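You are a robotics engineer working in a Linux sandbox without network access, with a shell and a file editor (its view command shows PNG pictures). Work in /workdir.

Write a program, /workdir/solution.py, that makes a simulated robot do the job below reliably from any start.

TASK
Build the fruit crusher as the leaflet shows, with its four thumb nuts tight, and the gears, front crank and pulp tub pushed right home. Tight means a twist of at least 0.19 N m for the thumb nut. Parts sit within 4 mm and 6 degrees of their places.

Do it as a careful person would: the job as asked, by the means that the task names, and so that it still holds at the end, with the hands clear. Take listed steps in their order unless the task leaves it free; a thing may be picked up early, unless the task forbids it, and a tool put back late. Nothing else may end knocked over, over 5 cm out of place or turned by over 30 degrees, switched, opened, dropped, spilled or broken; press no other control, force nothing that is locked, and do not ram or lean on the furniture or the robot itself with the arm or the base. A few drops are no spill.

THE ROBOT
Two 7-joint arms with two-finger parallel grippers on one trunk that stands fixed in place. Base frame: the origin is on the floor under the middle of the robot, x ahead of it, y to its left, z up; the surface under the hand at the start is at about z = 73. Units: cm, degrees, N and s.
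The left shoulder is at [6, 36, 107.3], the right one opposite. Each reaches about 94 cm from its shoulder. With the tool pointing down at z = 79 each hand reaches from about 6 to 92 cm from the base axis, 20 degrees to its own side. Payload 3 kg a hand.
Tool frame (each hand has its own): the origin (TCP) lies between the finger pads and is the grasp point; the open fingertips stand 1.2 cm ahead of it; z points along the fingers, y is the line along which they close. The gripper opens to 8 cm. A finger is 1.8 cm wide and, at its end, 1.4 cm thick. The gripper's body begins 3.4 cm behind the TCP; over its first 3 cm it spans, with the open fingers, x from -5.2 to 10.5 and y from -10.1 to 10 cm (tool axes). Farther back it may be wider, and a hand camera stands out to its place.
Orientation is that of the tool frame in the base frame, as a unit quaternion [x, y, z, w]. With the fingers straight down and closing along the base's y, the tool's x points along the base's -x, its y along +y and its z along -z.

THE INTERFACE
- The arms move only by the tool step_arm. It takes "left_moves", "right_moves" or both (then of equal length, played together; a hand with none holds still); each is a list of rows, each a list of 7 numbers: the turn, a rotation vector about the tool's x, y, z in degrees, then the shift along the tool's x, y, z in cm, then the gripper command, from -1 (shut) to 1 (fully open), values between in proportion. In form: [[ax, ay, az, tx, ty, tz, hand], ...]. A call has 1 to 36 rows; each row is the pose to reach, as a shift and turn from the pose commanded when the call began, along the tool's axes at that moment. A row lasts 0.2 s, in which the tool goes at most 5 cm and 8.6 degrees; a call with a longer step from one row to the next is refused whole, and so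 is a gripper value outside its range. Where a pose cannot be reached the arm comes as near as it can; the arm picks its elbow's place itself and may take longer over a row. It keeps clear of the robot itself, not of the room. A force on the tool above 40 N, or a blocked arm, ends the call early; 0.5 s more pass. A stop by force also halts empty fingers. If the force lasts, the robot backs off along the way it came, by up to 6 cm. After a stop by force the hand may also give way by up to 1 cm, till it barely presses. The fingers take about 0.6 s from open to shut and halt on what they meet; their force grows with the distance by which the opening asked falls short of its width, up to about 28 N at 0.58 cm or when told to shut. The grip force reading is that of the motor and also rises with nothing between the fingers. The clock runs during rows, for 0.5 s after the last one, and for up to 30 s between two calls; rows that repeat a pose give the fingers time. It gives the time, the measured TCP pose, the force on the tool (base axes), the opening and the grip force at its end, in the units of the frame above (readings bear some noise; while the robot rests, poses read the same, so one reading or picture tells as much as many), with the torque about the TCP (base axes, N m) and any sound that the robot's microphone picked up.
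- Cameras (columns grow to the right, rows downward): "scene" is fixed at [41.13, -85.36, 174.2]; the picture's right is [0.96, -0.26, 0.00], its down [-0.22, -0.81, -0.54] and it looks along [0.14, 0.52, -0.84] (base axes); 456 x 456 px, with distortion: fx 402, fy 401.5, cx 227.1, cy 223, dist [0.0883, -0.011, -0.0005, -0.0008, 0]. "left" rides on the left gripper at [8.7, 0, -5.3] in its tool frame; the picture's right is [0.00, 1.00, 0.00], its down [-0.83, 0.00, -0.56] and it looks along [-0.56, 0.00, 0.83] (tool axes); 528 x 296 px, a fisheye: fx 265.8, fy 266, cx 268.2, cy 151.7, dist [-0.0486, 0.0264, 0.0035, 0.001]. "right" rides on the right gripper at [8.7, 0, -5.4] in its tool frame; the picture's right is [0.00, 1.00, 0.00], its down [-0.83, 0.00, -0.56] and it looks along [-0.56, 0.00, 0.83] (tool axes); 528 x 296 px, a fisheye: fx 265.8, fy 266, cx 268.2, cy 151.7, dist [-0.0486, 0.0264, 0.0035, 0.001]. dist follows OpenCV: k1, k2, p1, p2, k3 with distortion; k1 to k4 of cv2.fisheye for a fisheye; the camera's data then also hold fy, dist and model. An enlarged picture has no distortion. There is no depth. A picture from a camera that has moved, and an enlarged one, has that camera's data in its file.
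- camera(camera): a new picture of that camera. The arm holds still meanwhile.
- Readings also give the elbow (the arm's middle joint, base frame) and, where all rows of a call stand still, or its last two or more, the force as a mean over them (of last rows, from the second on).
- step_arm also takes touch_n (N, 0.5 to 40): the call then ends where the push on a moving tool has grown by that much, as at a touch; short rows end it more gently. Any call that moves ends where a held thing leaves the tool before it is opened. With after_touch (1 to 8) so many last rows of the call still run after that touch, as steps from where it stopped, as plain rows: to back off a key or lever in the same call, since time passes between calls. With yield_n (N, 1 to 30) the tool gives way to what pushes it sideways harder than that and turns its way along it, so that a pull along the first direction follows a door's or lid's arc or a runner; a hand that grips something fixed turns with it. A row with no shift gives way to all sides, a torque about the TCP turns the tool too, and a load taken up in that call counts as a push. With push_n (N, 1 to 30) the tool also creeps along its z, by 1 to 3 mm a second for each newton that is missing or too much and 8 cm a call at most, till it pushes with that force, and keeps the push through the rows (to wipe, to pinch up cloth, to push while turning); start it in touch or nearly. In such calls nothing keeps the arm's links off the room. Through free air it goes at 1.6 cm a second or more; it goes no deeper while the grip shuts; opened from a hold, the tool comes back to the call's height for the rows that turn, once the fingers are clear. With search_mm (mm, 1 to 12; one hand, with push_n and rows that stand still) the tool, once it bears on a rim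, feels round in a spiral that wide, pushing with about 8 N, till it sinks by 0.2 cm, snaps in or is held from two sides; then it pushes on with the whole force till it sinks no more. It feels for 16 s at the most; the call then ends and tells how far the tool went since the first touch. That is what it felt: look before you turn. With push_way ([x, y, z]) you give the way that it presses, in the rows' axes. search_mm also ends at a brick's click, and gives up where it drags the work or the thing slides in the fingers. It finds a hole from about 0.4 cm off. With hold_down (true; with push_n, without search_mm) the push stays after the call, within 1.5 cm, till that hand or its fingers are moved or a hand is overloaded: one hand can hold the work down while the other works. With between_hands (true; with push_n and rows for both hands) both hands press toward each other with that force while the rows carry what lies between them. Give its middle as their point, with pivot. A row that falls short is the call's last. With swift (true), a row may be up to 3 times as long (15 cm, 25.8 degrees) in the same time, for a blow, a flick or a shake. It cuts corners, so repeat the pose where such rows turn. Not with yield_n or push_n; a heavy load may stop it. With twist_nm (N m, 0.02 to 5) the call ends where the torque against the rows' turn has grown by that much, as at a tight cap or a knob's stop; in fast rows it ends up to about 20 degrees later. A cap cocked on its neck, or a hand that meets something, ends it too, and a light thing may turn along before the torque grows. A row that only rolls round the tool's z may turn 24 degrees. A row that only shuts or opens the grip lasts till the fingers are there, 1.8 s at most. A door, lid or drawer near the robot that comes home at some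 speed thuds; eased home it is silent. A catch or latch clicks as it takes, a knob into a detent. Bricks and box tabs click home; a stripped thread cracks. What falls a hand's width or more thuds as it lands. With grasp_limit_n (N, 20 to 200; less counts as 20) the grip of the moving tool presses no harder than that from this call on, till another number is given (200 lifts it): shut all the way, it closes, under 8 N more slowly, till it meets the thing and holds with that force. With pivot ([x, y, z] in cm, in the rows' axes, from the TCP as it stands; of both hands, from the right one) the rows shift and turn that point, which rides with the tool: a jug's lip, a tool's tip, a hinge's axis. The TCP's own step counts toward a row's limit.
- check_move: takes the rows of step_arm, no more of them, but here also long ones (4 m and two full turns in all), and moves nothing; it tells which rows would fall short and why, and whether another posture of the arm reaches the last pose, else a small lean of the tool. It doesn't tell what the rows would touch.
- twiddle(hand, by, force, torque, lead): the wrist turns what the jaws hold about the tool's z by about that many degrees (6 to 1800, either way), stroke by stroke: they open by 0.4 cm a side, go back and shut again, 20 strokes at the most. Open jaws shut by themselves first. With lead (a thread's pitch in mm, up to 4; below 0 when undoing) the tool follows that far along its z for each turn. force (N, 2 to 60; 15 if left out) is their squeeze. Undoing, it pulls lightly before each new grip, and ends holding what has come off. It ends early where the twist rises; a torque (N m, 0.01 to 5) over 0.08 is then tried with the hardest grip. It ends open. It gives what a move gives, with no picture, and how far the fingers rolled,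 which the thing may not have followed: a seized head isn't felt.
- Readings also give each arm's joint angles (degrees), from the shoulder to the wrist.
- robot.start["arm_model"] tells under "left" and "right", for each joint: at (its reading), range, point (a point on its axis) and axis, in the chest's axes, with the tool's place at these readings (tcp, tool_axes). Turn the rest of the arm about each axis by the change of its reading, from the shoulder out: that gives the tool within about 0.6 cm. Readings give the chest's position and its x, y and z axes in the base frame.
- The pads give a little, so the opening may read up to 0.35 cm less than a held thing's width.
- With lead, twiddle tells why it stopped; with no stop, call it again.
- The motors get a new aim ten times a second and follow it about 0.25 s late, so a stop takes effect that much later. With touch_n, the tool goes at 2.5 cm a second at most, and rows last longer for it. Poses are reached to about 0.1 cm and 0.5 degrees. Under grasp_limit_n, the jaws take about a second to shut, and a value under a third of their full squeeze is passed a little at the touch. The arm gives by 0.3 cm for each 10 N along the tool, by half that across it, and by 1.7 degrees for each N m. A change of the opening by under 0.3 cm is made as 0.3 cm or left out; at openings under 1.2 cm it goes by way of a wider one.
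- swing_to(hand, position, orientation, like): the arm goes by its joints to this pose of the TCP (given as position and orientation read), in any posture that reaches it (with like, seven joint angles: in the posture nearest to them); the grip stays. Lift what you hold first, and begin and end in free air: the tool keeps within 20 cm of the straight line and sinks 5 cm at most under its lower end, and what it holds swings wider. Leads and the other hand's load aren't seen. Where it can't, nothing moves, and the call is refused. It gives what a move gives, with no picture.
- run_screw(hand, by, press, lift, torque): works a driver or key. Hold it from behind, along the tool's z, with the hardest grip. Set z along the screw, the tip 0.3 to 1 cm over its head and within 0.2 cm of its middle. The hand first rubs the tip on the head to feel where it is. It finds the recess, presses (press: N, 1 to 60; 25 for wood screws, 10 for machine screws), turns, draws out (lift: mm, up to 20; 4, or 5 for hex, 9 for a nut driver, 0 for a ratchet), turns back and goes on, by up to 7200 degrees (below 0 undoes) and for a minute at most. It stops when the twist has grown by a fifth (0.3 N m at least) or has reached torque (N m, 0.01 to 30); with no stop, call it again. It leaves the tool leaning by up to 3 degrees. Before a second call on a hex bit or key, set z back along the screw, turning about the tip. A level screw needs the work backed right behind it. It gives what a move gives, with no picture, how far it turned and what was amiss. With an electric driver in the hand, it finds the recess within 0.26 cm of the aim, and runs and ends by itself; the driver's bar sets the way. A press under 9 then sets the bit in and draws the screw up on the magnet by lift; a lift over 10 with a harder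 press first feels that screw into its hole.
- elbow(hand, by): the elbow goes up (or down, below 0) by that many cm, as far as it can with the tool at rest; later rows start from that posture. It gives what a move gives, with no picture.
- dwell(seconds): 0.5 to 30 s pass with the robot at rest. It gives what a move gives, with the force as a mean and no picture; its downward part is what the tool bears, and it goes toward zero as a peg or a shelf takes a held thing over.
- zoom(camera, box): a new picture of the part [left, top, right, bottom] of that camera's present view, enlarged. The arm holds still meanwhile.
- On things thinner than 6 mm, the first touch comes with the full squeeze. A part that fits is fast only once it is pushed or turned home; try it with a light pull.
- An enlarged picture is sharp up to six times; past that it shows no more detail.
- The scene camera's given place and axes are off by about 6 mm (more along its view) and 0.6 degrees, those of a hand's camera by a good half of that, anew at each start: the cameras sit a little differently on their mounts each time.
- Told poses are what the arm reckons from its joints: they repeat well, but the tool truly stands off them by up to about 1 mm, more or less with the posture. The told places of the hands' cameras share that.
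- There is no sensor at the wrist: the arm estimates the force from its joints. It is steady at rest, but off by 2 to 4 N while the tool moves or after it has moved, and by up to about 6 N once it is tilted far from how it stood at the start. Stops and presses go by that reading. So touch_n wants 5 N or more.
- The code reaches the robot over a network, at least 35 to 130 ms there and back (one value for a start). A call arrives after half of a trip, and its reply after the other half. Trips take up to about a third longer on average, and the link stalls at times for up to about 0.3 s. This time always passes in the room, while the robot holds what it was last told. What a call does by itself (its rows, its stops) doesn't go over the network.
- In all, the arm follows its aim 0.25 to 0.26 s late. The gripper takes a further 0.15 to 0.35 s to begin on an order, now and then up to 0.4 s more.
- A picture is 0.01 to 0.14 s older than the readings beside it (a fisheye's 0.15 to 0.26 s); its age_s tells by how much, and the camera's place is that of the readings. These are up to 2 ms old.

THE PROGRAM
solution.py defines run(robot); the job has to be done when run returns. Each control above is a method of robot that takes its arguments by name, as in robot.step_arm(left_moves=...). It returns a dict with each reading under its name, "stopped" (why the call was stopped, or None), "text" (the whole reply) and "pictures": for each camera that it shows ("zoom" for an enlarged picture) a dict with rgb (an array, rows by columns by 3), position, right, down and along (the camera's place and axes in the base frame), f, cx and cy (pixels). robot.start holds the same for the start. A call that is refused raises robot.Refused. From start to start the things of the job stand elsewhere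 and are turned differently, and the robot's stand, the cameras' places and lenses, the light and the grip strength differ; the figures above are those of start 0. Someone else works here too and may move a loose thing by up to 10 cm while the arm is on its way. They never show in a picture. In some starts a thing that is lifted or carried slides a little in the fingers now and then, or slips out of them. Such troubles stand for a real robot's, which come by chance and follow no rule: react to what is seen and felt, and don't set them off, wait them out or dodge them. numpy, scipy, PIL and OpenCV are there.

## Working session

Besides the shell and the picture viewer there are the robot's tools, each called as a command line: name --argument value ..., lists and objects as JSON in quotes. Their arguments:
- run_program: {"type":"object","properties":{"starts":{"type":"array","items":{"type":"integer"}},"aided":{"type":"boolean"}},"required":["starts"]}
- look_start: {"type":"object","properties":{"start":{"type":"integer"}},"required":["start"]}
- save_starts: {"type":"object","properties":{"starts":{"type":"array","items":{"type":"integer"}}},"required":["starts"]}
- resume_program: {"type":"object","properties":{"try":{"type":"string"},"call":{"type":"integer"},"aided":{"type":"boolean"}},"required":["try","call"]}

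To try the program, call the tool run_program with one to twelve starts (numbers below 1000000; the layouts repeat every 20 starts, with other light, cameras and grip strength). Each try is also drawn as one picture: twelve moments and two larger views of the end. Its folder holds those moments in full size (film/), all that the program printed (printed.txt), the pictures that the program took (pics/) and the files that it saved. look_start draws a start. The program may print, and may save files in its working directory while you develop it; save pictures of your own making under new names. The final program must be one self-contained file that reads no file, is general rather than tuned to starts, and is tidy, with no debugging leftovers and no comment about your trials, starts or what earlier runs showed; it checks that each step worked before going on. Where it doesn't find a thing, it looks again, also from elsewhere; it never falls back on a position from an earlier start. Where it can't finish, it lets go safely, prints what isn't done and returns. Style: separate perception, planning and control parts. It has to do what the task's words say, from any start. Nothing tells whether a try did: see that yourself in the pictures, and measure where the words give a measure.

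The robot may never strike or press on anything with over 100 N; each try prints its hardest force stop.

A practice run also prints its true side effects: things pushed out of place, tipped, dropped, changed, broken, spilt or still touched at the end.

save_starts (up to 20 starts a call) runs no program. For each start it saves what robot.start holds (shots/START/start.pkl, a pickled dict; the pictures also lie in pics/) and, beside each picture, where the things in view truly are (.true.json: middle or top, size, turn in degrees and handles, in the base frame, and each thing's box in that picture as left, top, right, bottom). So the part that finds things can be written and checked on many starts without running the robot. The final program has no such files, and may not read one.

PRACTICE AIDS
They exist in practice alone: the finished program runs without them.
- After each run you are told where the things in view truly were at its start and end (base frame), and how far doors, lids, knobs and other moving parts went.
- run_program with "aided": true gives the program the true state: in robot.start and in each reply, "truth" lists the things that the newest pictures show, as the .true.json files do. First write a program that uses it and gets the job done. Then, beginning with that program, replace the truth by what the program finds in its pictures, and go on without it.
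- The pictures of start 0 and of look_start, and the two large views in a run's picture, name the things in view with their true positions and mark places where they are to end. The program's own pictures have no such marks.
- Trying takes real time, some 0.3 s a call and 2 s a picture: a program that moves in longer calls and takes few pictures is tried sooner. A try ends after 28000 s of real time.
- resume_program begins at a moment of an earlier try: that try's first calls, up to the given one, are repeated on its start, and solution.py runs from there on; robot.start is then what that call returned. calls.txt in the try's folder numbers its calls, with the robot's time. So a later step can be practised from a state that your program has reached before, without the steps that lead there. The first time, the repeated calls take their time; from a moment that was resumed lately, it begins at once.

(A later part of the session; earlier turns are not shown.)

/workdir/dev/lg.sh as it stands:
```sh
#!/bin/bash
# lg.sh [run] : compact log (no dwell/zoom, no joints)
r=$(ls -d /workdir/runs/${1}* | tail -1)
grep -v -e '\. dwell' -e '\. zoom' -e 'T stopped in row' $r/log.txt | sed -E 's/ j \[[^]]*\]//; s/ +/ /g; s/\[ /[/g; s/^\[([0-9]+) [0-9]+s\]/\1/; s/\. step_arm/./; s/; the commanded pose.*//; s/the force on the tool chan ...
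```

run_program --starts '[162,164,165,167,169,171,172,177]'

```text
start 162: the program ran to its end; ended at 2444 s after 832 calls; force stops 1, the hardest at 84 N; side effects: none; picture: runs/033_start162/film.png
truly, at the start (base frame, cm): bearing block middle [36.8, 22.3, 74.3], turned 168.0 degrees; bearing block middle [33.6, 31.0, 74.3], turned 153.0 degrees; bearing block middle [32.6, 14.0, 74.3], turned 113.0 degrees; bearing block middle [46.3, 2.4, 74.3], turned 129.0 degrees; fluted roller middle [44.3, -34.2, 76.6], turned -10.0 degrees; gear middle [42.1, -51.2, 77.1], turned -10.0 degrees; keeper bar middle [24.5, -9.2, 73.5], turned -175.0 degrees; fluted roller middle [52.6, -35.6, 76.6], turned 170.0 degrees; gear middle [41.2, -56.5, 77.1], turned -10.0 degrees; keeper bar middle [29.7, -10.2, 73.5], turned -7.0 degrees; crank middle [31.6, -39.3, 74.1], turned 15.0 degrees; hopper middle [49.3, 38.4, 76.9], turned -178.0 degrees; pulp tub middle [54.6, 11.4, 75.5], turned -91.0 degrees; thumb nut middle [25.3, 28.9, 74.6], turned 177.0 degrees; thumb nut middle [26.2, 22.3, 74.6], turned 86.0 degrees; thumb nut middle [35.9, 5.8, 74.6], turned -10.0 degrees
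truly, at the end (base frame, cm): bearing block middle [42.4, -4.4, 84.2], turned 90.0 degrees; bearing block middle [47.6, -4.4, 84.2], turned 90.0 degrees; bearing block middle [47.6, -15.6, 84.2], turned 90.0 degrees; bearing block middle [42.4, -15.6, 84.2], turned 89.0 degrees; fluted roller middle [42.4, -11.6, 84.5], turned 180.0 degrees; keeper bar middle [45.1, -4.4, 86.0], turned -90.0 degrees; fluted roller middle [47.5, -11.6, 84.5], turned 0.0 degrees; gear middle [42.3, -17.6, 84.5], turned 180.0 degrees; keeper bar middle [45.1, -15.6, 86.0], turned -90.0 degrees; crank middle [42.3, -22.2, 81.0], turned 1.0 degrees; hopper middle [45.0, -10.0, 91.4], turned 90.0 degrees; pulp tub middle [43.4, -10.0, 77.1], turned -90.0 degrees; thumb nut middle [36.5, -4.4, 88.1], turned 159.0 degrees; thumb nut middle [53.5, -4.4, 88.1], turned 85.0 degrees; thumb nut middle [36.5, -15.6, 88.1], turned 41.0 degrees; thumb nut middle [53.5, -15.6, 88.1], turned 1.0 degrees
front right bearing block: the part slipped out of the fingers
right keeper bar: the left arm fell short stopped in row 9 (left hand): the force on the tool passed its limit at 84 N (the readings are from after the stop); the commanded pose is now the measured one
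right keeper bar: the part slipped out of the fingers
rear right thumb nut: the nut is not where it was
front right thumb nut: the nut is not where it was
BUILT

start 164: the program ran to its end; ended at 731 s after 338 calls; force stops 0; side effects: none; picture: runs/033_start164/film.png
truly, at the start (base frame, cm): bearing block middle [37.3, 7.4, 74.3], turned 177.0 degrees; bearing block middle [56.3, 18.0, 74.3], turned 141.0 degrees; bearing block middle [49.8, 18.3, 74.3], turned -130.0 degrees; bearing block middle [55.3, 4.9, 74.3], turned -123.0 degrees; fluted roller middle [58.3, -49.8, 76.6], turned 10.0 degrees; gear middle [47.3, -52.3, 77.1], turned -1.0 degrees; keeper bar middle [41.2, -12.1, 73.5], turned 23.0 degrees; fluted roller middle [66.6, -48.4, 76.6], turned -170.0 degrees; gear middle [47.2, -57.7, 77.1], turned -1.0 degrees; keeper bar middle [50.2, -30.3, 73.5], turned 78.0 degrees; crank middle [42.9, -40.1, 74.1], turned 0.0 degrees; hopper middle [55.2, 33.0, 76.9], turned -111.0 degrees; pulp tub middle [69.5, 4.6, 75.5], turned -104.0 degrees; thumb nut middle [41.6, 23.0, 74.6], turned -38.0 degrees; thumb nut middle [44.7, 18.2, 74.6], turned -88.0 degrees; thumb nut middle [40.0, 12.7, 74.6], turned 161.0 degrees
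truly, at the end (base frame, cm): bearing block middle [57.4, -9.4, 84.2], turned 90.0 degrees; bearing block middle [62.6, -9.4, 84.2], turned 90.0 degrees; bearing block middle [57.4, -20.7, 84.2], turned -90.0 degrees; bearing block middle [62.6, -20.7, 84.2], turned -90.0 degrees; fluted roller middle [57.5, -16.6, 84.5], turned 0.0 degrees; gear middle [47.3, -52.3, 77.1], turned -1.0 degrees; keeper bar middle [60.1, -9.5, 86.0], turned -90.0 degrees; fluted roller middle [62.6, -16.6, 84.5], turned 0.0 degrees; gear middle [47.2, -57.7, 77.1], turned -1.0 degrees; keeper bar middle [60.0, -20.6, 86.0], turned 89.0 degrees; crank middle [42.9, -40.1, 74.1], turned 0.0 degrees; hopper middle [55.2, 33.0, 76.9], turned -111.0 degrees; pulp tub middle [69.5, 4.6, 75.5], turned -104.0 degrees; thumb nut middle [41.6, 23.0, 74.6], turned -38.0 degrees; thumb nut middle [44.7, 18.2, 74.6], turned -88.0 degrees; thumb nut middle [40.0, 12.7, 74.6], turned 161.0 degrees
right keeper bar: the jaws missed the bar
right keeper bar: the bar doesn't sit right
right keeper bar: no bar can be brought to its place
right keeper bar: no bar can be brought to its place
right keeper bar: no bar can be brought to its place
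right keeper bar: no bar can be brought to its place
GAVE UP at 8 right keeper bar

start 165: the program ran to its end; ended at 1880 s after 629 calls; force stops 0; side effects: none; picture: runs/033_start165/film.png
truly, at the start (base frame, cm): bearing block middle [56.1, 17.0, 74.3], turned -124.0 degrees; bearing block middle [46.8, 22.7, 74.3], turned 125.0 degrees; bearing block middle [40.2, -16.4, 74.3], turned 150.0 degrees; bearing block middle [43.2, 7.4, 74.3], turned 9.0 degrees; fluted roller middle [55.4, -51.8, 76.6], turned 13.0 degrees; gear middle [37.0, -51.0, 77.1], turned -6.0 degrees; keeper bar middle [34.3, -16.3, 73.5], turned -6.0 degrees; fluted roller middle [63.5, -49.9, 76.6], turned -167.0 degrees; gear middle [36.4, -56.4, 77.1], turned -6.0 degrees; keeper bar middle [50.4, -30.7, 73.5], turned -96.0 degrees; crank middle [41.1, -40.9, 74.1], turned 10.0 degrees; hopper middle [63.4, 33.2, 76.9], turned -79.0 degrees; pulp tub middle [61.3, 2.3, 75.5], turned -91.0 degrees; thumb nut middle [43.5, 15.8, 74.6], turned -78.0 degrees; thumb nut middle [39.7, 21.2, 74.6], turned 17.0 degrees; thumb nut middle [38.6, 15.3, 74.6], turned -92.0 degrees
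truly, at the end (base frame, cm): bearing block middle [57.6, -20.6, 84.2], turned 90.0 degrees; bearing block middle [57.6, -9.4, 84.2], turned 90.0 degrees; bearing block middle [52.4, -20.6, 84.2], turned 90.0 degrees; bearing block middle [52.4, -9.4, 84.2], turned 90.0 degrees; fluted roller middle [52.4, -16.6, 84.5], turned 180.0 degrees; gear middle [57.5, -22.6, 84.5], turned 0.0 degrees; keeper bar middle [55.0, -9.5, 86.0], turned 90.0 degrees; fluted roller middle [57.5, -16.6, 84.5], turned 0.0 degrees; keeper bar middle [55.0, -20.6, 86.0], turned -90.0 degrees; crank middle [52.4, -27.2, 81.0], turned 0.0 degrees; hopper middle [55.1, -15.1, 91.4], turned -90.0 degrees; pulp tub middle [53.4, -15.0, 77.1], turned -90.0 degrees; thumb nut middle [46.5, -9.4, 88.1], turned -101.0 degrees; thumb nut middle [63.5, -9.4, 88.1], turned 7.0 degrees; thumb nut middle [63.5, -20.6, 88.1], turned -95.0 degrees; thumb nut middle [46.5, -20.6, 88.1], turned 177.0 degrees
BUILT

start 167: the program ran to its end; ended at 2024 s after 656 calls; force stops 0; side effects: none; picture: runs/033_start167/film.png
truly, at the start (base frame, cm): bearing block middle [46.4, 28.6, 74.3], turned 60.0 degrees; bearing block middle [35.9, 35.9, 74.3], turned 144.0 degrees; bearing block middle [34.2, -3.1, 74.3], turned -7.0 degrees; bearing block middle [67.7, 7.8, 74.3], turned 34.0 degrees; fluted roller middle [49.5, -44.2, 76.6], turned 5.0 degrees; gear middle [37.6, -44.7, 77.1], turned 8.0 degrees; keeper bar middle [27.7, -11.4, 73.5], turned 16.0 degrees; fluted roller middle [57.8, -43.6, 76.6], turned -175.0 degrees; gear middle [38.3, -50.1, 77.1], turned 8.0 degrees; keeper bar middle [54.3, -26.4, 73.5], turned -101.0 degrees; crank middle [35.6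, -30.7, 74.1], turned -3.0 degrees; hopper middle [67.3, 29.6, 76.9], turned 157.0 degrees; pulp tub middle [47.3, 10.1, 75.5], turned -112.0 degrees; thumb nut middle [42.3, 37.5, 74.6], turned -79.0 degrees; thumb nut middle [36.2, 22.9, 74.6], turned -84.0 degrees; thumb nut middle [31.4, 21.9, 74.6], turned 78.0 degrees
truly, at the end (base frame, cm): bearing block middle [47.4, -4.4, 84.2], turned 90.0 degrees; bearing block middle [52.6, -4.4, 84.2], turned 90.0 degrees; bearing block middle [47.4, -15.6, 84.2], turned -90.0 degrees; bearing block middle [52.6, -15.6, 84.2], turned 90.0 degrees; fluted roller middle [47.4, -11.6, 84.5], turned 180.0 degrees; gear middle [52.5, -17.6, 84.5], turned 0.0 degrees; keeper bar middle [50.0, -4.5, 86.0], turned 90.0 degrees; fluted roller middle [52.5, -11.6, 84.5], turned 0.0 degrees; gear middle [47.4, -17.6, 84.5], turned 180.0 degrees; keeper bar middle [50.0, -15.6, 86.0], turned -90.0 degrees; crank middle [47.4, -22.2, 81.0], turned -9.0 degrees; hopper middle [50.0, -10.1, 91.4], turned 90.0 degrees; pulp tub middle [48.4, -10.2, 77.1], turned -90.0 degrees; thumb nut middle [58.5, -4.4, 88.1], turned 18.0 degrees; thumb nut middle [41.5, -4.4, 88.1], turned -152.0 degrees; thumb nut middle [58.5, -15.6, 88.1], turned 14.0 degrees
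front right bearing block: the block is not where it was
BUILT

start 169: the program ran to its end; ended at 1876 s after 606 calls; force stops 0; side effects: none; picture: runs/033_start169/film.png
truly, at the start (base frame, cm): bearing block middle [51.4, 19.3, 74.3], turned -52.0 degrees; bearing block middle [47.3, 45.9, 74.3], turned 57.0 degrees; bearing block middle [32.6, 40.1, 74.3], turned -47.0 degrees; bearing block middle [33.6, -12.9, 74.3], turned -15.0 degrees; fluted roller middle [54.9, -35.1, 76.6], turned -14.0 degrees; gear middle [36.9, -41.8, 77.1], turned -10.0 degrees; keeper bar middle [31.3, 1.7, 73.5], turned -6.0 degrees; fluted roller middle [63.0, -37.2, 76.6], turned 166.0 degrees; gear middle [35.9, -47.1, 77.1], turned -10.0 degrees; keeper bar middle [50.5, -18.9, 73.5], turned 72.0 degrees; crank middle [38.7, -30.8, 74.1], turned 4.0 degrees; hopper middle [62.5, 37.8, 76.9], turned 41.0 degrees; pulp tub middle [67.5, 16.9, 75.5], turned -90.0 degrees; thumb nut middle [38.3, 39.1, 74.6], turned -91.0 degrees; thumb nut middle [41.2, 15.7, 74.6], turned 169.0 degrees; thumb nut middle [47.3, 12.1, 74.6], turned -99.0 degrees
truly, at the end (base frame, cm): bearing block middle [57.6, -10.6, 84.2], turned -90.0 degrees; bearing block middle [57.6, 0.6, 84.2], turned 90.0 degrees; bearing block middle [52.4, 0.6, 84.2], turned -90.0 degrees; bearing block middle [52.4, -10.6, 84.2], turned -90.0 degrees; fluted roller middle [57.6, -6.6, 84.5], turned 0.0 degrees; gear middle [57.6, -12.6, 84.5], turned 0.0 degrees; keeper bar middle [55.0, 0.6, 86.0], turned -90.0 degrees; fluted roller middle [52.4, -6.6, 84.5], turned 180.0 degrees; gear middle [52.3, -12.6, 84.5], turned 180.0 degrees; keeper bar middle [55.0, -10.6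, 86.0], turned 90.0 degrees; crank middle [52.3, -17.3, 81.0], turned -49.0 degrees; hopper middle [54.9, -5.1, 91.4], turned 90.0 degrees; pulp tub middle [53.4, -5.0, 77.1], turned -90.0 degrees; thumb nut middle [63.5, 0.6, 88.1], turned -100.0 degrees; thumb nut middle [46.5, 0.6, 88.1], turned 89.0 degrees; thumb nut middle [46.5, -10.6, 88.1], turned -120.0 degrees
BUILT

start 171: the program ran to its end; ended at 1890 s after 633 calls; force stops 0; side effects: none; picture: runs/033_start171/film.png
truly, at the start (base frame, cm): bearing block middle [46.9, 18.8, 74.3], turned -132.0 degrees; bearing block middle [53.6, 41.0, 74.3], turned 71.0 degrees; bearing block middle [44.1, 40.3, 74.3], turned -112.0 degrees; bearing block middle [51.3, 31.2, 74.3], turned -122.0 degrees; fluted roller middle [59.9, -33.9, 76.6], turned -2.0 degrees; gear middle [44.2, -43.5, 77.1], turned -32.0 degrees; keeper bar middle [36.3, -10.5, 73.5], turned -2.0 degrees; fluted roller middle [68.2, -34.2, 76.6], turned 178.0 degrees; gear middle [41.4, -48.1, 77.1], turned -32.0 degrees; keeper bar middle [53.7, -20.2, 73.5], turned -88.0 degrees; crank middle [41.7, -31.3, 74.1], turned -1.0 degrees; hopper middle [62.9, 30.4, 76.9], turned 90.0 degrees; pulp tub middle [66.9, 13.7, 75.5], turned -88.0 degrees; thumb nut middle [39.7, 34.4, 74.6], turned -83.0 degrees; thumb nut middle [53.0, 15.1, 74.6], turned -126.0 degrees; thumb nut middle [38.8, 20.5, 74.6], turned 17.0 degrees
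truly, at the end (base frame, cm): bearing block middle [57.4, 0.6, 84.2], turned 90.0 degrees; bearing block middle [62.6, -10.6, 84.2], turned 90.0 degrees; bearing block middle [62.6, 0.6, 84.2], turned -90.0 degrees; bearing block middle [57.4, -10.6, 84.2], turned -90.0 degrees; fluted roller middle [62.6, -6.6, 84.5], turned 0.0 degrees; gear middle [62.6, -12.6, 84.5], turned 0.0 degrees; keeper bar middle [60.1, 0.6, 86.0], turned -90.0 degrees; fluted roller middle [57.4, -6.6, 84.5], turned 180.0 degrees; gear middle [57.4, -12.6, 84.5], turned 180.0 degrees; keeper bar middle [60.1, -10.6, 86.0], turned -90.0 degrees; crank middle [57.4, -17.2, 81.0], turned 5.0 degrees; hopper middle [60.1, -5.1, 91.4], turned 90.0 degrees; pulp tub middle [58.4, -5.0, 77.1], turned -90.0 degrees; thumb nut middle [68.5, 0.6, 88.1], turned -92.0 degrees; thumb nut middle [68.5, -10.6, 88.1], turned -136.0 degrees; thumb nut middle [51.5, 0.6, 88.1], turned -6.0 degrees
BUILT

start 172: the program ran to its end; ended at 2061 s after 747 calls; force stops 0; side effects: none; picture: runs/033_start172/film.png
truly, at the start (base frame, cm): bearing block middle [33.9, 26.7, 74.3], turned 3.0 degrees; bearing block middle [40.6, 38.3, 74.3], turned 12.0 degrees; bearing block middle [63.7, 2.9, 74.3], turned 171.0 degrees; bearing block middle [62.2, -9.2, 74.3], turned 88.0 degrees; fluted roller middle [42.8, -37.8, 76.6], turned 5.0 degrees; gear middle [30.0, -42.5, 77.1], turned 19.0 degrees; keeper bar middle [47.1, -21.1, 73.5], turned -93.0 degrees; fluted roller middle [51.2, -37.0, 76.6], turned -175.0 degrees; gear middle [31.7, -47.6, 77.1], turned 19.0 degrees; keeper bar middle [26.6, -3.5, 73.5], turned 7.0 degrees; crank middle [30.0, -24.8, 74.1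], turned -15.0 degrees; hopper middle [54.7, 36.3, 76.9], turned -122.0 degrees; pulp tub middle [41.7, 14.4, 75.5], turned -66.0 degrees; thumb nut middle [34.7, 38.5, 74.6], turned -106.0 degrees; thumb nut middle [27.1, 27.8, 74.6], turned -147.0 degrees; thumb nut middle [26.5, 19.5, 74.6], turned -69.0 degrees
truly, at the end (base frame, cm): bearing block middle [47.6, 0.6, 84.2], turned 90.0 degrees; bearing block middle [42.4, -10.6, 84.2], turned -90.0 degrees; bearing block middle [42.4, 0.6, 84.2], turned 90.0 degrees; bearing block middle [47.6, -10.6, 84.2], turned 90.0 degrees; fluted roller middle [42.4, -6.6, 84.5], turned 180.0 degrees; gear middle [42.3, -12.6, 84.5], turned 179.0 degrees; keeper bar middle [45.0, -10.7, 86.0], turned 90.0 degrees; fluted roller middle [47.6, -6.6, 84.5], turned 0.0 degrees; gear middle [47.6, -12.6, 84.5], turned 0.0 degrees; keeper bar middle [45.0, 0.6, 86.0], turned 90.0 degrees; crank middle [42.2, -17.2, 81.0], turned 178.0 degrees; hopper middle [45.0, -5.0, 91.4], turned -90.0 degrees; pulp tub middle [43.3, -4.9, 77.1], turned -89.0 degrees; thumb nut middle [36.5, -10.6, 88.1], turned -124.0 degrees; thumb nut middle [53.5, 0.6, 88.1], turned -163.0 degrees; thumb nut middle [36.5, 0.6, 88.1], turned -77.0 degrees
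rear gear: the gear won't go in
BUILT

start 177: the program ran to its end; ended at 2339 s after 681 calls; force stops 0; side effects: none; picture: runs/033_start177/film.png
truly, at the start (base frame, cm): bearing block middle [65.4, 14.9, 74.3], turned 103.0 degrees; bearing block middle [76.0, 13.7, 74.3], turned -37.0 degrees; bearing block middle [61.7, -14.3, 74.3], turned -71.0 degrees; bearing block middle [69.5, 26.8, 74.3], turned -63.0 degrees; fluted roller middle [76.4, -47.6, 76.6], turned 13.0 degrees; gear middle [62.4, -52.0, 77.1], turned -7.0 degrees; keeper bar middle [79.8, -29.5, 73.5], turned -90.0 degrees; fluted roller middle [84.6, -45.8, 76.6], turned -168.0 degrees; gear middle [61.7, -57.3, 77.1], turned -7.0 degrees; keeper bar middle [55.5, -12.0, 73.5], turned 10.0 degrees; crank middle [62.4, -38.3, 74.1], turned -37.0 degrees; hopper middle [90.2, 21.7, 76.9], turned -61.0 degrees; pulp tub middle [71.0, 3.2, 75.5], turned -103.0 degrees; thumb nut middle [59.7, 22.6, 74.6], turned -92.0 degrees; thumb nut middle [55.2, 17.2, 74.6], turned -89.0 degrees; thumb nut middle [68.3, 21.1, 74.6], turned -120.0 degrees
truly, at the end (base frame, cm): bearing block middle [77.6, -9.4, 84.2], turned 90.0 degrees; bearing block middle [77.6, -20.6, 84.2], turned -90.0 degrees; bearing block middle [72.4, -20.6, 84.2], turned -90.0 degrees; bearing block middle [72.4, -9.4, 84.2], turned -90.0 degrees; fluted roller middle [77.6, -16.6, 84.5], turned 0.0 degrees; gear middle [77.6, -22.6, 84.5], turned 0.0 degrees; keeper bar middle [75.0, -20.6, 86.0], turned -90.0 degrees; fluted roller middle [72.4, -16.6, 84.5], turned 180.0 degrees; gear middle [72.4, -22.6, 84.5], turned 180.0 degrees; keeper bar middle [74.9, -9.4, 86.0], turned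 90.0 degrees; crank middle [72.4, -27.2, 81.0], turned -4.0 degrees; hopper middle [75.0, -15.1, 91.4], turned -90.0 degrees; pulp tub middle [73.4, -15.1, 77.1], turned -90.0 degrees; thumb nut middle [83.5, -9.4, 88.1], turned -107.0 degrees; thumb nut middle [83.5, -20.6, 88.1], turned -95.0 degrees; thumb nut middle [66.5, -9.4, 88.1], turned -129.0 degrees
rear right bearing block: the jaws missed the block
front right bearing block: the part slipped out of the fingers
rear left thumb nut: the nut is not tight on its bar
rear left thumb nut: the nut is not tight on its bar
BUILT
```

```bash
cd /workdir; dev/lg.sh 033_start162 230 | grep -v -E 'T head pan|T stops' | awk '/===== 8 /,/===== 9 /' | head -70
```

```text
304 ===== 8 right keeper bar
304 action Move left bar [29.68 -10.23 73.49] 4.565 DETOUR
305 . l 17 [-6.48 6.83 97.03 16.56 -15.75 13.43 -0.28] p [28.46 -20.4 81.98] F [0.6 -1.2 1.3] w 2.85 g 0.1 
306 . elbow l 0 {'by': 30} p [28.46 -20.39 81.94] F [0.1 1.3 0.6] w 2.85 g 0.1 
306 T left hand out of reach, approached as far as the arm can: row 1 | head pan, tilt: [-4.1, 54.4]
308 locate bar [0. 0.11 0.12 0.05 -0.26 0.03] 0.881
309 . l 4 [-0.34 0.27 -0.1 0.19 -0.04 3.45 -0.28] p [28.54 -19.75 78.55] F [-0.3 -1. 2.3] w 2.85 g 0.1 
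310 . l 11 [0.12 -0.25 0. -0.05 -0.05 4.02 -0.28] {'touch_n': 10} p [28.54 -19.36 74.6 ] F [1.5 0.7 2.8] w 2.85 g 0.1 
311 . l 1 [0. 0. 0. 0. 0. 0. -1.] p [28.54 -19.35 74.6 ] F [1.4 0.6 2.9] w 1.68 g 37.3 
312 . l 7 [-0. -0. -0. 0.6 0.03 -4.96 -1. ] p [28.51 -19.32 79.61] F [0.1 1.2 -2.3] w 1.68 g 37.4 
314 load bar [0.05 -0. 0.32 1.14 -14.6 0.09] 0.918
315 . l 15 [-13.56 10.12 27.47 17.72 -0.31 -13.99 -1. ] p [30.08 -3.48 95.6 ] F [-0.2 0. -1.5] w 1.64 g 37.0 
316 . l 14 [-2.59 0.48 24.05 1.21 -14.01 17.66 -1. ] p [24.78 8.57 92.26] F [1.3 1.5 -1.5] w 1.68 g 36.6 stopped in row 9 (left hand): the force on the tool passed its limit at 84 N (the readings are from after the stop)
316 SETBACK right keeper bar the left arm fell short stopped in row 9 (left hand): the force on the tool passed its limit at 84 N (the readings are from after the stop)
318 . l 18 [19.43 1.61 -49.41 -14.74 25.92 8.48 -1. ] p [28.45 -19.55 79.87] F [0.5 0.3 2.9] w 1.68 g 37.5 
319 . l 14 [0.04 -0.27 -0.18 -1.81 -0.07 4.66 -1. ] {'touch_n': 10} p [28.49 -19.55 74.91] F [-0.3 1.1 2. ] w 1.68 g 37.1 
320 . l 1 [0. 0. 0. 0. 0. 0. -0.38] p [28.5 -19.55 74.93] F [-0.9 0.1 1.9] w 2.46 g 0.0 
321 . l 8 [0. 0. 0. 0. 0. -7.5 -0.38] p [28.06 -22.23 81.89] F [-1.2 -0.8 0.1] w 2.46 g 0.0 
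323 locate bar [-0.05 -0.4 0.06 0.23 0.06 -0.06] 0.919
323 action Move left bar [29.61 -10.58 73.68] 4.426 DETOUR
324 . l 5 [1.48 -13.99 0.15 1.5 0.12 0.55 -0.28] p [28.32 -20.63 81.91] F [0. 0.8 3.6] w 2.89 g 0.1 
325 . elbow l 0 {'by': 30} p [28.31 -20.63 81.99] F [0.7 -0.2 0.6] w 2.89 g 0.0 
325 T left hand out of reach, approached as far as the arm can: row 1 | head pan, tilt: [-4.1, 54.4] | stops so far: 1, the hardest at 84 N
327 locate bar [0. 0.06 -0.01 -0.03 0.01 -0.01] 0.851
328 . l 4 [0.04 -0.35 0.1 -0.02 0.06 3.55 -0.28] p [28.38 -20.16 78.4 ] F [0.3 0.4 1.8] w 2.89 g 0.0 
329 . l 10 [0.15 0.05 0.11 -0. 0.04 3.97 -0.28] {'touch_n': 10} p [28.58 -19.7 74.46] F [1.5 0.3 3.1] w 2.89 g 0.0 
330 . l 1 [0. 0. 0. 0. 0. 0. -1.] p [28.59 -19.7 74.45] F [1.4 0. 3. ] w 1.68 g 36.3 
331 . l 7 [0. 0. -0. 0.59 0.01 -4.96 -1. ] p [28.51 -19.76 79.12] F [0.5 -0.2 -1. ] w 0.0 g 28.5 stopped in row 6 (left hand): the held thing left the tool
331 SETBACK right keeper bar the part slipped out of the fingers
333 . l 8 [0. 0. 0. 0.48 0.01 -3.97 -1. ] {'touch_n': 25} p [28.58 -19.77 83.15] F [-0.5 -0.1 -0.4] w 0.0 g 28.2 
334 . l 9 [10.82 22.51 -32.28 11.39 0.84 -26.58 1. ] p [30.33 -11.75 110.87] F [-0.7 0.6 0.9] w 8.0 g 0.0 
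336 likenesses bar [([29.5, -11.0, 73.5], 0.92), ([29.4, -11.2, 75.1], 0.75), ([18.7, -22.9, 75.0], 0.3), ([18.4, -24.9, 73.4], 0.23)]
337 . l 7 [-0.06 4.02 0.23 -11.32 -0.32 13.67 1. ] p [31.36 -14.52 93.34] F [0.1 1.3 3.1] w 8.0 g 0.1 
340 . l 11 [20.01 -26.29 -56.79 5.66 -5.23 4.45 1. ] p [23.52 -10.48 92.84] F [0.8 -0.4 0.6] w 8.0 g 0.1 
343 . l 18 [-10.44 -0.09 119.17 -9.04 5.13 -0.8 1. ] p [32.84 -5.96 92.86] F [-0.2 -0.4 1.6] w 8.0 g 0.0 
345 likenesses bar [([29.5, -10.9, 73.5], 0.95), ([29.5, -11.4, 74.9], 0.71), ([29.6, -10.4, 74.9], 0.71), ([34.6, -10.1, 73.6], 0.34)]
345 make out bar [([29.5, -10.9, 73.4], [0.0, -0.0, 1.0], 0.77), ([29.5, -10.9, 73.4], [-0.0, 0.0, 1.0], 0.77), ([29.5, -10.9, 73.4], [0.0, -0.0, 1.0], 0.77), ([29.5, -10.9, 73.4], [-0.0, 0.0, 1.0], 0.77)]
345 action Move left bar [29.52 -10.94 73.43] 4.41 DETOUR
346 . l 8 [2.58 1.74 -26.04 -15.39 4.17 9.61 -0.28] p [28.4 -20.37 81.96] F [0.4 0.3 2.3] w 2.92 g 0.0 
348 locate bar [0.01 0.14 0.11 -0.05 0.01 -0.01] 0.912
349 . l 4 [0.16 0.36 -0. 0.2 -0.08 3.48 -0.28] p [28.41 -19.73 78.5 ] F [0.2 0.2 1.2] w 2.92 g 0.1 
350 . l 10 [0.22 -0.05 0. -0.02 -0.02 3.96 -0.28] {'touch_n': 10} p [28.38 -19.23 74.58] F [0.1 0.1 1.4] w 2.92 g 0.1 
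351 . l 1 [0. 0. 0. 0. 0. 0. -1.] p [28.36 -19.24 74.59] F [-0.1 -0.2 1.7] w 1.68 g 37.1 
352 . l 7 [-0. -0. 0. 0.62 -0.03 -4.96 -1. ] p [28.44 -19.29 79.55] F [0.1 0.8 -2.2] w 1.68 g 36.9 
354 load bar [-0.07 -0.01 0.1 -0.03 -0.89 0.05] 0.879
355 . l 14 [-4.9 2.74 11.23 19.06 3.79 -10.82 -1. ] p [34.37 -2.27 92.68] F [-0.1 -0.6 -1. ] w 1.68 g 36.9 
356 . l 13 [1.02 -2.36 11.53 8.25 -8.36 16.36 -1. ] p [30.72 10.57 77.58] F [0.3 1.6 1.3] w 1.68 g 37.5 
357 . l 8 [-0.06 0.04 -0.3 -0.44 -0.05 2.94 -1. ] {'touch_n': 10} p [30.7 10.58 74.6 ] F [0.2 1.7 2.5] w 1.68 g 36.7 
358 . l 1 [0. 0. 0. 0. 0. 0. -0.38] p [30.7 10.57 74.61] F [0.4 0.6 1.9] w 2.46 g 0.1 
359 . l 8 [0. 0. 0. 0. -0. -7.5 -0.38] p [30.22 9.71 82.06] F [0.8 -0.4 -2. ] w 2.46 g 0.1 
361 locate bar [0.09 0.07 0.12 0.1 -0.16 -0.08] 0.914
361 action Move right bar [34.98 18. 73.61] -1.177 direct
362 . l 14 [7.33 1.72 -88.03 40.23 -2.29 -8.4 -0.38] p [47.42 44.4 96.02] F [0.4 0.6 1. ] w 2.46 g 0.0 
363 . l 14 [7.91 -1.18 -91.15 41.17 13.73 -10.52 -0.38] p [19.89 75.92 111.61] F [0.8 -0.6 0.3] w 2.46 g 0.1 
364 . elbow l 0 {'by': 30} p [19.94 75.93 111.58] F [0.8 -0.4 0.2] w 2.46 g 0.0 
364 T left hand out of reach, approached as far as the arm can: row 1 | head pan, tilt: [-4.1, 54.4] | stops so far: 1, the hardest at 84 N
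365 . r 18 [4.59 -4.53 -71.13 20.2 59.86 17.55 -0.28] p [61.81 -28.6 94.16] F [1. 0.1 -1.9] w 2.89 g 0.1 
366 . r 17 [-5.85 -1.39 -48.72 17.55 51.82 6.6 -0.28] p [35.08 18.07 82.15] F [1.2 0.9 -0.3] w 2.89 g 0.2 
368 locate bar [-0.08 -0.18 0.02 -0.37 -0.16 0.04] 0.846
369 . r 4 [0.43 -0.18 -0.21 0.28 0.09 3.54 -0.28] p [34.82 17.78 78.6 ] F [0.8 0. -0.3] w 2.89 g 0.1 
370 . r 10 [0.24 0.37 -0.21 -0.06 -0.03 3.99 -0.28] {'touch_n': 10} p [34.9 17.87 74.61] F [0.4 0.6 -0.7] w 2.89 g 0.1 
371 . r 1 [0. 0. 0. 0. 0. 0. -1.] p [34.9 17.88 74.62] F [0.8 0.9 -1. ] w 1.64 g 36.5 
372 . r 7 [0. 0. 0. 0.04 -0.06 -5. -1. ] p [34.88 17.81 79.61] F [1.1 -1. -3. ] w 1.64 g 37.1 
374 load bar [-0.04 0. 0.23 0.01 -1.43 0.12] 0.873
375 . r 20 [-1.68 1. 59.82 24.04 -25.57 -11.79 -1. ] p [45.04 -15.61 91.8 ] F [1.2 -0.5 -3.3] w 1.64 g 37.0 
377 load bar [-0.06 -0.03 0.08 -0.29 -0.22 0.07] 0.817
377 frame [-0.06 0.01 -0. -0.06 -0. -0.03] 0.703
377 line up [-0.18 0.02 -1.6 -0.43 -1.14 -0.37]
378 . r 5 [0.43 -1.14 0.37 0.14 0.02 1.6 -1. ] {'touch_n': 10} p [44.87 -15.61 90.19] F [0.8 0.3 -2.8] w 1.64 g 37.0 
380 load bar [-0.06 -0.03 0.08 -0.42 -0.09 0.11] 0.828
```

```bash
cd /workdir && dev/lg.sh 033_start164 200 | grep -v -E 'T head pan|T stops' | awk '/===== 8 /,/===== 9 /' | head -70
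```

```text
261 ===== 8 right keeper bar
261 action Move left bar [50.34 -30.25 73.41] 3.424 DETOUR
262 . r 13 [-12.63 -7.35 26.65 7.81 -44.74 -5.66 -0.38] p [58.65 -54.18 103.05] F [-0.3 1.7 -1.7] w 2.46 g 0.1 
263 . r 13 [3.88 -11.64 31.36 25.07 -36.6 -8.74 -0.38] p [20. -76.05 111.63] F [0.5 0.5 -1.5] w 2.46 g 0.1 
264 . elbow r 0 {'by': 30} p [19.99 -76.05 111.6 ] F [0.7 1.9 -1.2] w 2.46 g 0.0 
264 T right hand out of reach, approached as far as the arm can: row 1
265 . l 21 [-14.96 -5.71 144.03 13.67 -66.13 17.56 -0.28] p [70.59 31.08 94.08] F [0.4 0.5 0.2] w 2.88 g 0.1 
266 . l 20 [-17.89 -3.15 105.24 -58.07 -33.04 -1.64 -0.28] p [43.68 -28.85 81.7 ] F [0.8 0.2 0.2] w 2.88 g 0.0 
267 . elbow l 0 {'by': 30} p [43.73 -28.81 81.67] F [0.5 -0.1 0.8] w 2.88 g 0.0 
267 T left hand out of reach, approached as far as the arm can: row 1
269 locate bar [-0.05 -0. 0.05 -0.2 0.21 0.16] 0.94
270 . l 4 [-0.36 -0.53 -0.17 -0.21 -0.01 3.27 -0.28] p [44.31 -28.93 78.47] F [-0.1 0. 1. ] w 2.88 g 0.2 
271 . l 11 [0. -0.32 -0.11 -0. 0.01 4.03 -0.28] {'touch_n': 10} p [45.3 -29.19 74.59] F [-0.8 -0.4 0.2] w 2.88 g 0.0 
272 . l 1 [0. 0. 0. 0. 0. 0. -1.] p [45.3 -29.19 74.59] F [-0.9 -0.5 0.4] w 1.68 g 33.7 
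273 . l 7 [0. 0. 0. 1.26 0.04 -4.84 -1. ] p [45.33 -29.17 79.57] F [0.3 0.8 -0.9] w 1.68 g 34.0 
275 load bar [-0.07 -0. 0.08 -0.07 -0.15 0.38] 0.901
276 . l 19 [11.85 -3.61 -51.39 0.54 -1.08 -15.35 -1. ] p [42.32 -27.31 94.61] F [0.1 0.2 -1.2] w 1.68 g 34.7 
277 . l 19 [10.63 4.41 -48.67 -5.42 -3.63 16.23 -1. ] p [38.13 -26.14 77.64] F [-1.4 0.1 -1.4] w 1.68 g 33.8 
278 . l 8 [0.38 0.37 -0.17 -0.67 -0.11 2.87 -1. ] {'touch_n': 10} p [38.03 -26.05 74.66] F [-1.2 0. -0.8] w 1.68 g 34.3 
279 . l 1 [0. 0. 0. 0. 0. 0. -0.38] p [38.04 -26.06 74.68] F [-0.8 -0.3 1.5] w 2.46 g 0.1 
280 . l 8 [0. 0. 0. -0. -0. -7.5 -0.38] p [38.05 -28.03 81.93] F [-1. -0.8 1.4] w 2.46 g 0.1 
282 locate bar [-0.07 0.05 0.01 0. 0.11 0.98] 0.992
282 action Move right bar [37.96 -20.97 73.5 ] 3.49 direct
283 . l 20 [12.38 -5.33 -62.94 58.74 32.02 2.61 -0.38] p [69.3 29.73 95.06] F [1.2 -0.6 1.1] w 2.46 g 0.0 
284 . l 19 [7.15 -6.34 -84.97 66.01 21.12 -6.38 -0.38] p [19.87 75.82 111.79] F [1.5 0.6 1.3] w 2.46 g 0.1 
285 . elbow l 0 {'by': 30} p [19.92 75.8 111.8 ] F [1. 0.2 1.6] w 2.46 g 0.1 
285 T left hand out of reach, approached as far as the arm can: row 1
286 . r 13 [1.42 -0.79 -83.82 10.9 36.91 16.29 -0.28] p [46.53 -48.08 95.33] F [1.4 1.2 0.4] w 2.86 g 0.1 
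287 . r 12 [-1.38 -1.06 -66.86 -3.33 28.6 12.53 -0.28] p [37.99 -20.92 82.06] F [-0.9 0.5 0.3] w 2.86 g 0.1 
289 locate bar [0. -0.01 -0.07 0.24 0.58 -0.19] 0.987
290 . r 5 [-0.37 -0.25 0.18 0.06 -0.06 3.65 -0.28] p [38.12 -21. 78.39] F [-0.1 0.8 -1.1] w 2.86 g 0.1 
291 . r 10 [0.12 0.09 -0.47 0. 0.09 3.97 -0.28] {'touch_n': 10} p [37.98 -21. 74.42] F [0.9 3.4 0.9] w 2.86 g 0.1 
292 . r 1 [0. 0. 0. 0. 0. 0. -1.] p [37.96 -21.01 74.39] F [1.1 3. 1.1] w 0.0 g 26.6 
293 . r 1 [0. 0. 0. 0. 0. 0. -0.38] p [37.96 -21.01 74.39] F [1. 3.1 1.3] w 2.49 g 0.1 
294 . r 8 [0. 0. 0. 0. 0. -7.5 -0.38] p [38.01 -21.06 81.88] F [-0.4 0.5 2. ] w 2.49 g 0.1 
296 locate bar [0.44 -0.39 -0.05 -0.14 0.25 0.04] 0.004
296 SETBACK right keeper bar the jaws missed the bar
298 . r 8 [0. 0. 0. -0.02 0.06 -4. -0.38] {'touch_n': 25} p [38.01 -21.03 85.88] F [-1.3 1.9 -0.1] w 2.49 g 0.1 
299 . r 12 [-16.53 26.34 65.23 -0.18 -1.26 -25.15 1. ] p [39.48 -20.91 111.11] F [0.9 3. 2. ] w 7.95 g 0.1 
301 likenesses bar [([43.9, -26.0, 75.1], 0.67), ([44.3, -26.4, 73.5], 0.62), ([25.7, -23.5, 75.2], 0.53), ([25.2, -23.7, 73.5], 0.51)]
302 . r 7 [-5.2 4.21 7.93 -13.08 -7.17 11.02 1. ] p [47.85 -25.03 94.95] F [0.3 2.2 1. ] w 7.95 g 0.1 
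305 . r 11 [20.16 -26.45 -56.8 5.54 -5.29 4.35 1. ] p [42.37 -31.95 94.5 ] F [1.5 2. -0.6] w 7.95 g 0.0 
308 . r 18 [-10.37 0.38 119.28 -9.09 5.55 -0.79 1. ] p [39.48 -21.71 94.48] F [0.4 0.1 0.3] w 7.95 g 0.1 
310 likenesses bar [([44.3, -26.4, 73.4], 1.0), ([44.2, -26.9, 74.9], 0.68), ([44.2, -25.9, 75.0], 0.66), ([44.3, -28.1, 73.4], 0.62)]
310 make out bar [([44.3, -26.4, 73.4], [0.01, 0.05, 1.0], 0.79), ([44.3, -26.4, 73.4], [-0.01, -0.05, 1.0], 0.79), ([44.3, -26.4, 73.4], [-0.01, -0.05, 1.0], 0.78), ([44.3, -26.4, 73.4], [0.01, 0.05,
310 action Move right bar [44.27 -26.41 73.36] 6.378 direct
311 . r 20 [7.43 -6.16 -135.16 -9.31 -1.94 11.88 -0.28] p [43.87 -28.95 81.8 ] F [2.1 2. -0.5] w 2.94 g 0.1 
313 locate bar [-0.05 0. 0.11 0.23 0.01 0.01] 0.902
314 . r 4 [-0.03 -0.03 -0.31 0.05 0.04 3.35 -0.28] p [44.01 -28.99 78.51] F [-0.8 -1.9 0.8] w 2.94 g 0.0 
315 . r 11 [-0.03 -0.03 -0.15 0.01 0.01 4.05 -0.28] {'touch_n': 10} p [44.22 -29.02 74.48] F [0. -1.1 1.9] w 2.94 g 0.1 
316 . r 1 [0. 0. 0. 0. 0. 0. -1.] p [44.22 -29.02 74.5 ] F [0. -1.1 2.4] w 1.68 g 33.9 
317 . r 7 [0. 0. 0. 0.01 -0.25 -4.99 -1. ] p [44.19 -29.06 79.47] F [0.3 0.8 -3. ] w 1.68 g 34.2 
319 load bar [0.02 -0.06 0.09 -1.42 -0.29 -0.06] 0.867
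320 . r 15 [-0.08 2.5 37.26 -2.14 -7.26 -12.66 -1. ] p [50.78 -26.78 92.5 ] F [0.1 3.8 -2.5] w 1.68 g 33.9 
321 . r 14 [-1.99 1.75 53.32 -8.96 -1.56 0.69 -1. ] p [57.41 -20.54 91.77] F [-0.6 1.9 0.9] w 1.68 g 33.9 
323 load bar [0. -0.05 0.09 -1.6 0.17 0.09] 0.956
323 frame [-0.02 0.01 0. 0.06 -0.01 -0.01] 0.763
323 line up [-0.02 -0.02 -1.49 -0.41 -0.55 -0.04]
324 . r 4 [0.41 -0.55 0.06 0.01 0.01 1.49 -1. ] {'touch_n': 10} p [57.41 -20.54 90.24] F [-0.7 0.4 -1.6] w 1.68 g 33.7 
326 load bar [0.03 -0.04 0.01 -1.27 0.08 0.07] 0.919
326 frame [-0.01 -0. -0.01 0.05 -0.03 0.01] 0.779
326 line up [-0. -0.03 -0.06 0.59 0.09 -0.05]
327 . r 3 [-0.59 0.09 0.05 0. -0.01 0.56 -1. ] {'touch_n': 9} p [57.34 -20.61 89.71] F [0.3 2.4 -1.9] w 1.68 g 33.8 
327 slide [-0.06 -0.06 0.03 -0.13 -0.32 -0.52] 
328 . r 9 [-0.13 0.31 -0.52 -0.06 0.06 0.86 -1. ] {'touch_n': 9} p [57.44 -20.58 88.83] F [0.3 0.8 -1.6] w 1.68 g 34.1 
328 slide [0.03 0.01 -0.03 -0.02 0.26 0.39] 
329 . r 3 [-0.02 -0.25 0.4 0.03 0.02 0.55 -1. ] {'touch_n': 9} p [57.44 -20.59 88.28] F [0.2 0.4 -0.6] w 1.68 g 34.3 
329 slide [0.03 -0.01 0. 0.44 0.03 -0.06] 
330 . r 1 [0. 0. 0. 0. 0. 0. -0.38] p [57.44 -20.59 88.28] F [0.2 1. 1.8] w 2.46 g 0.1 
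331 . r 8 [0. 0. 0. 0. 0. -7.5 -0.38] p [57.43 -20.44 95.81] F [0.9 1.4 1.4] w 2.46 g 0.0 
```

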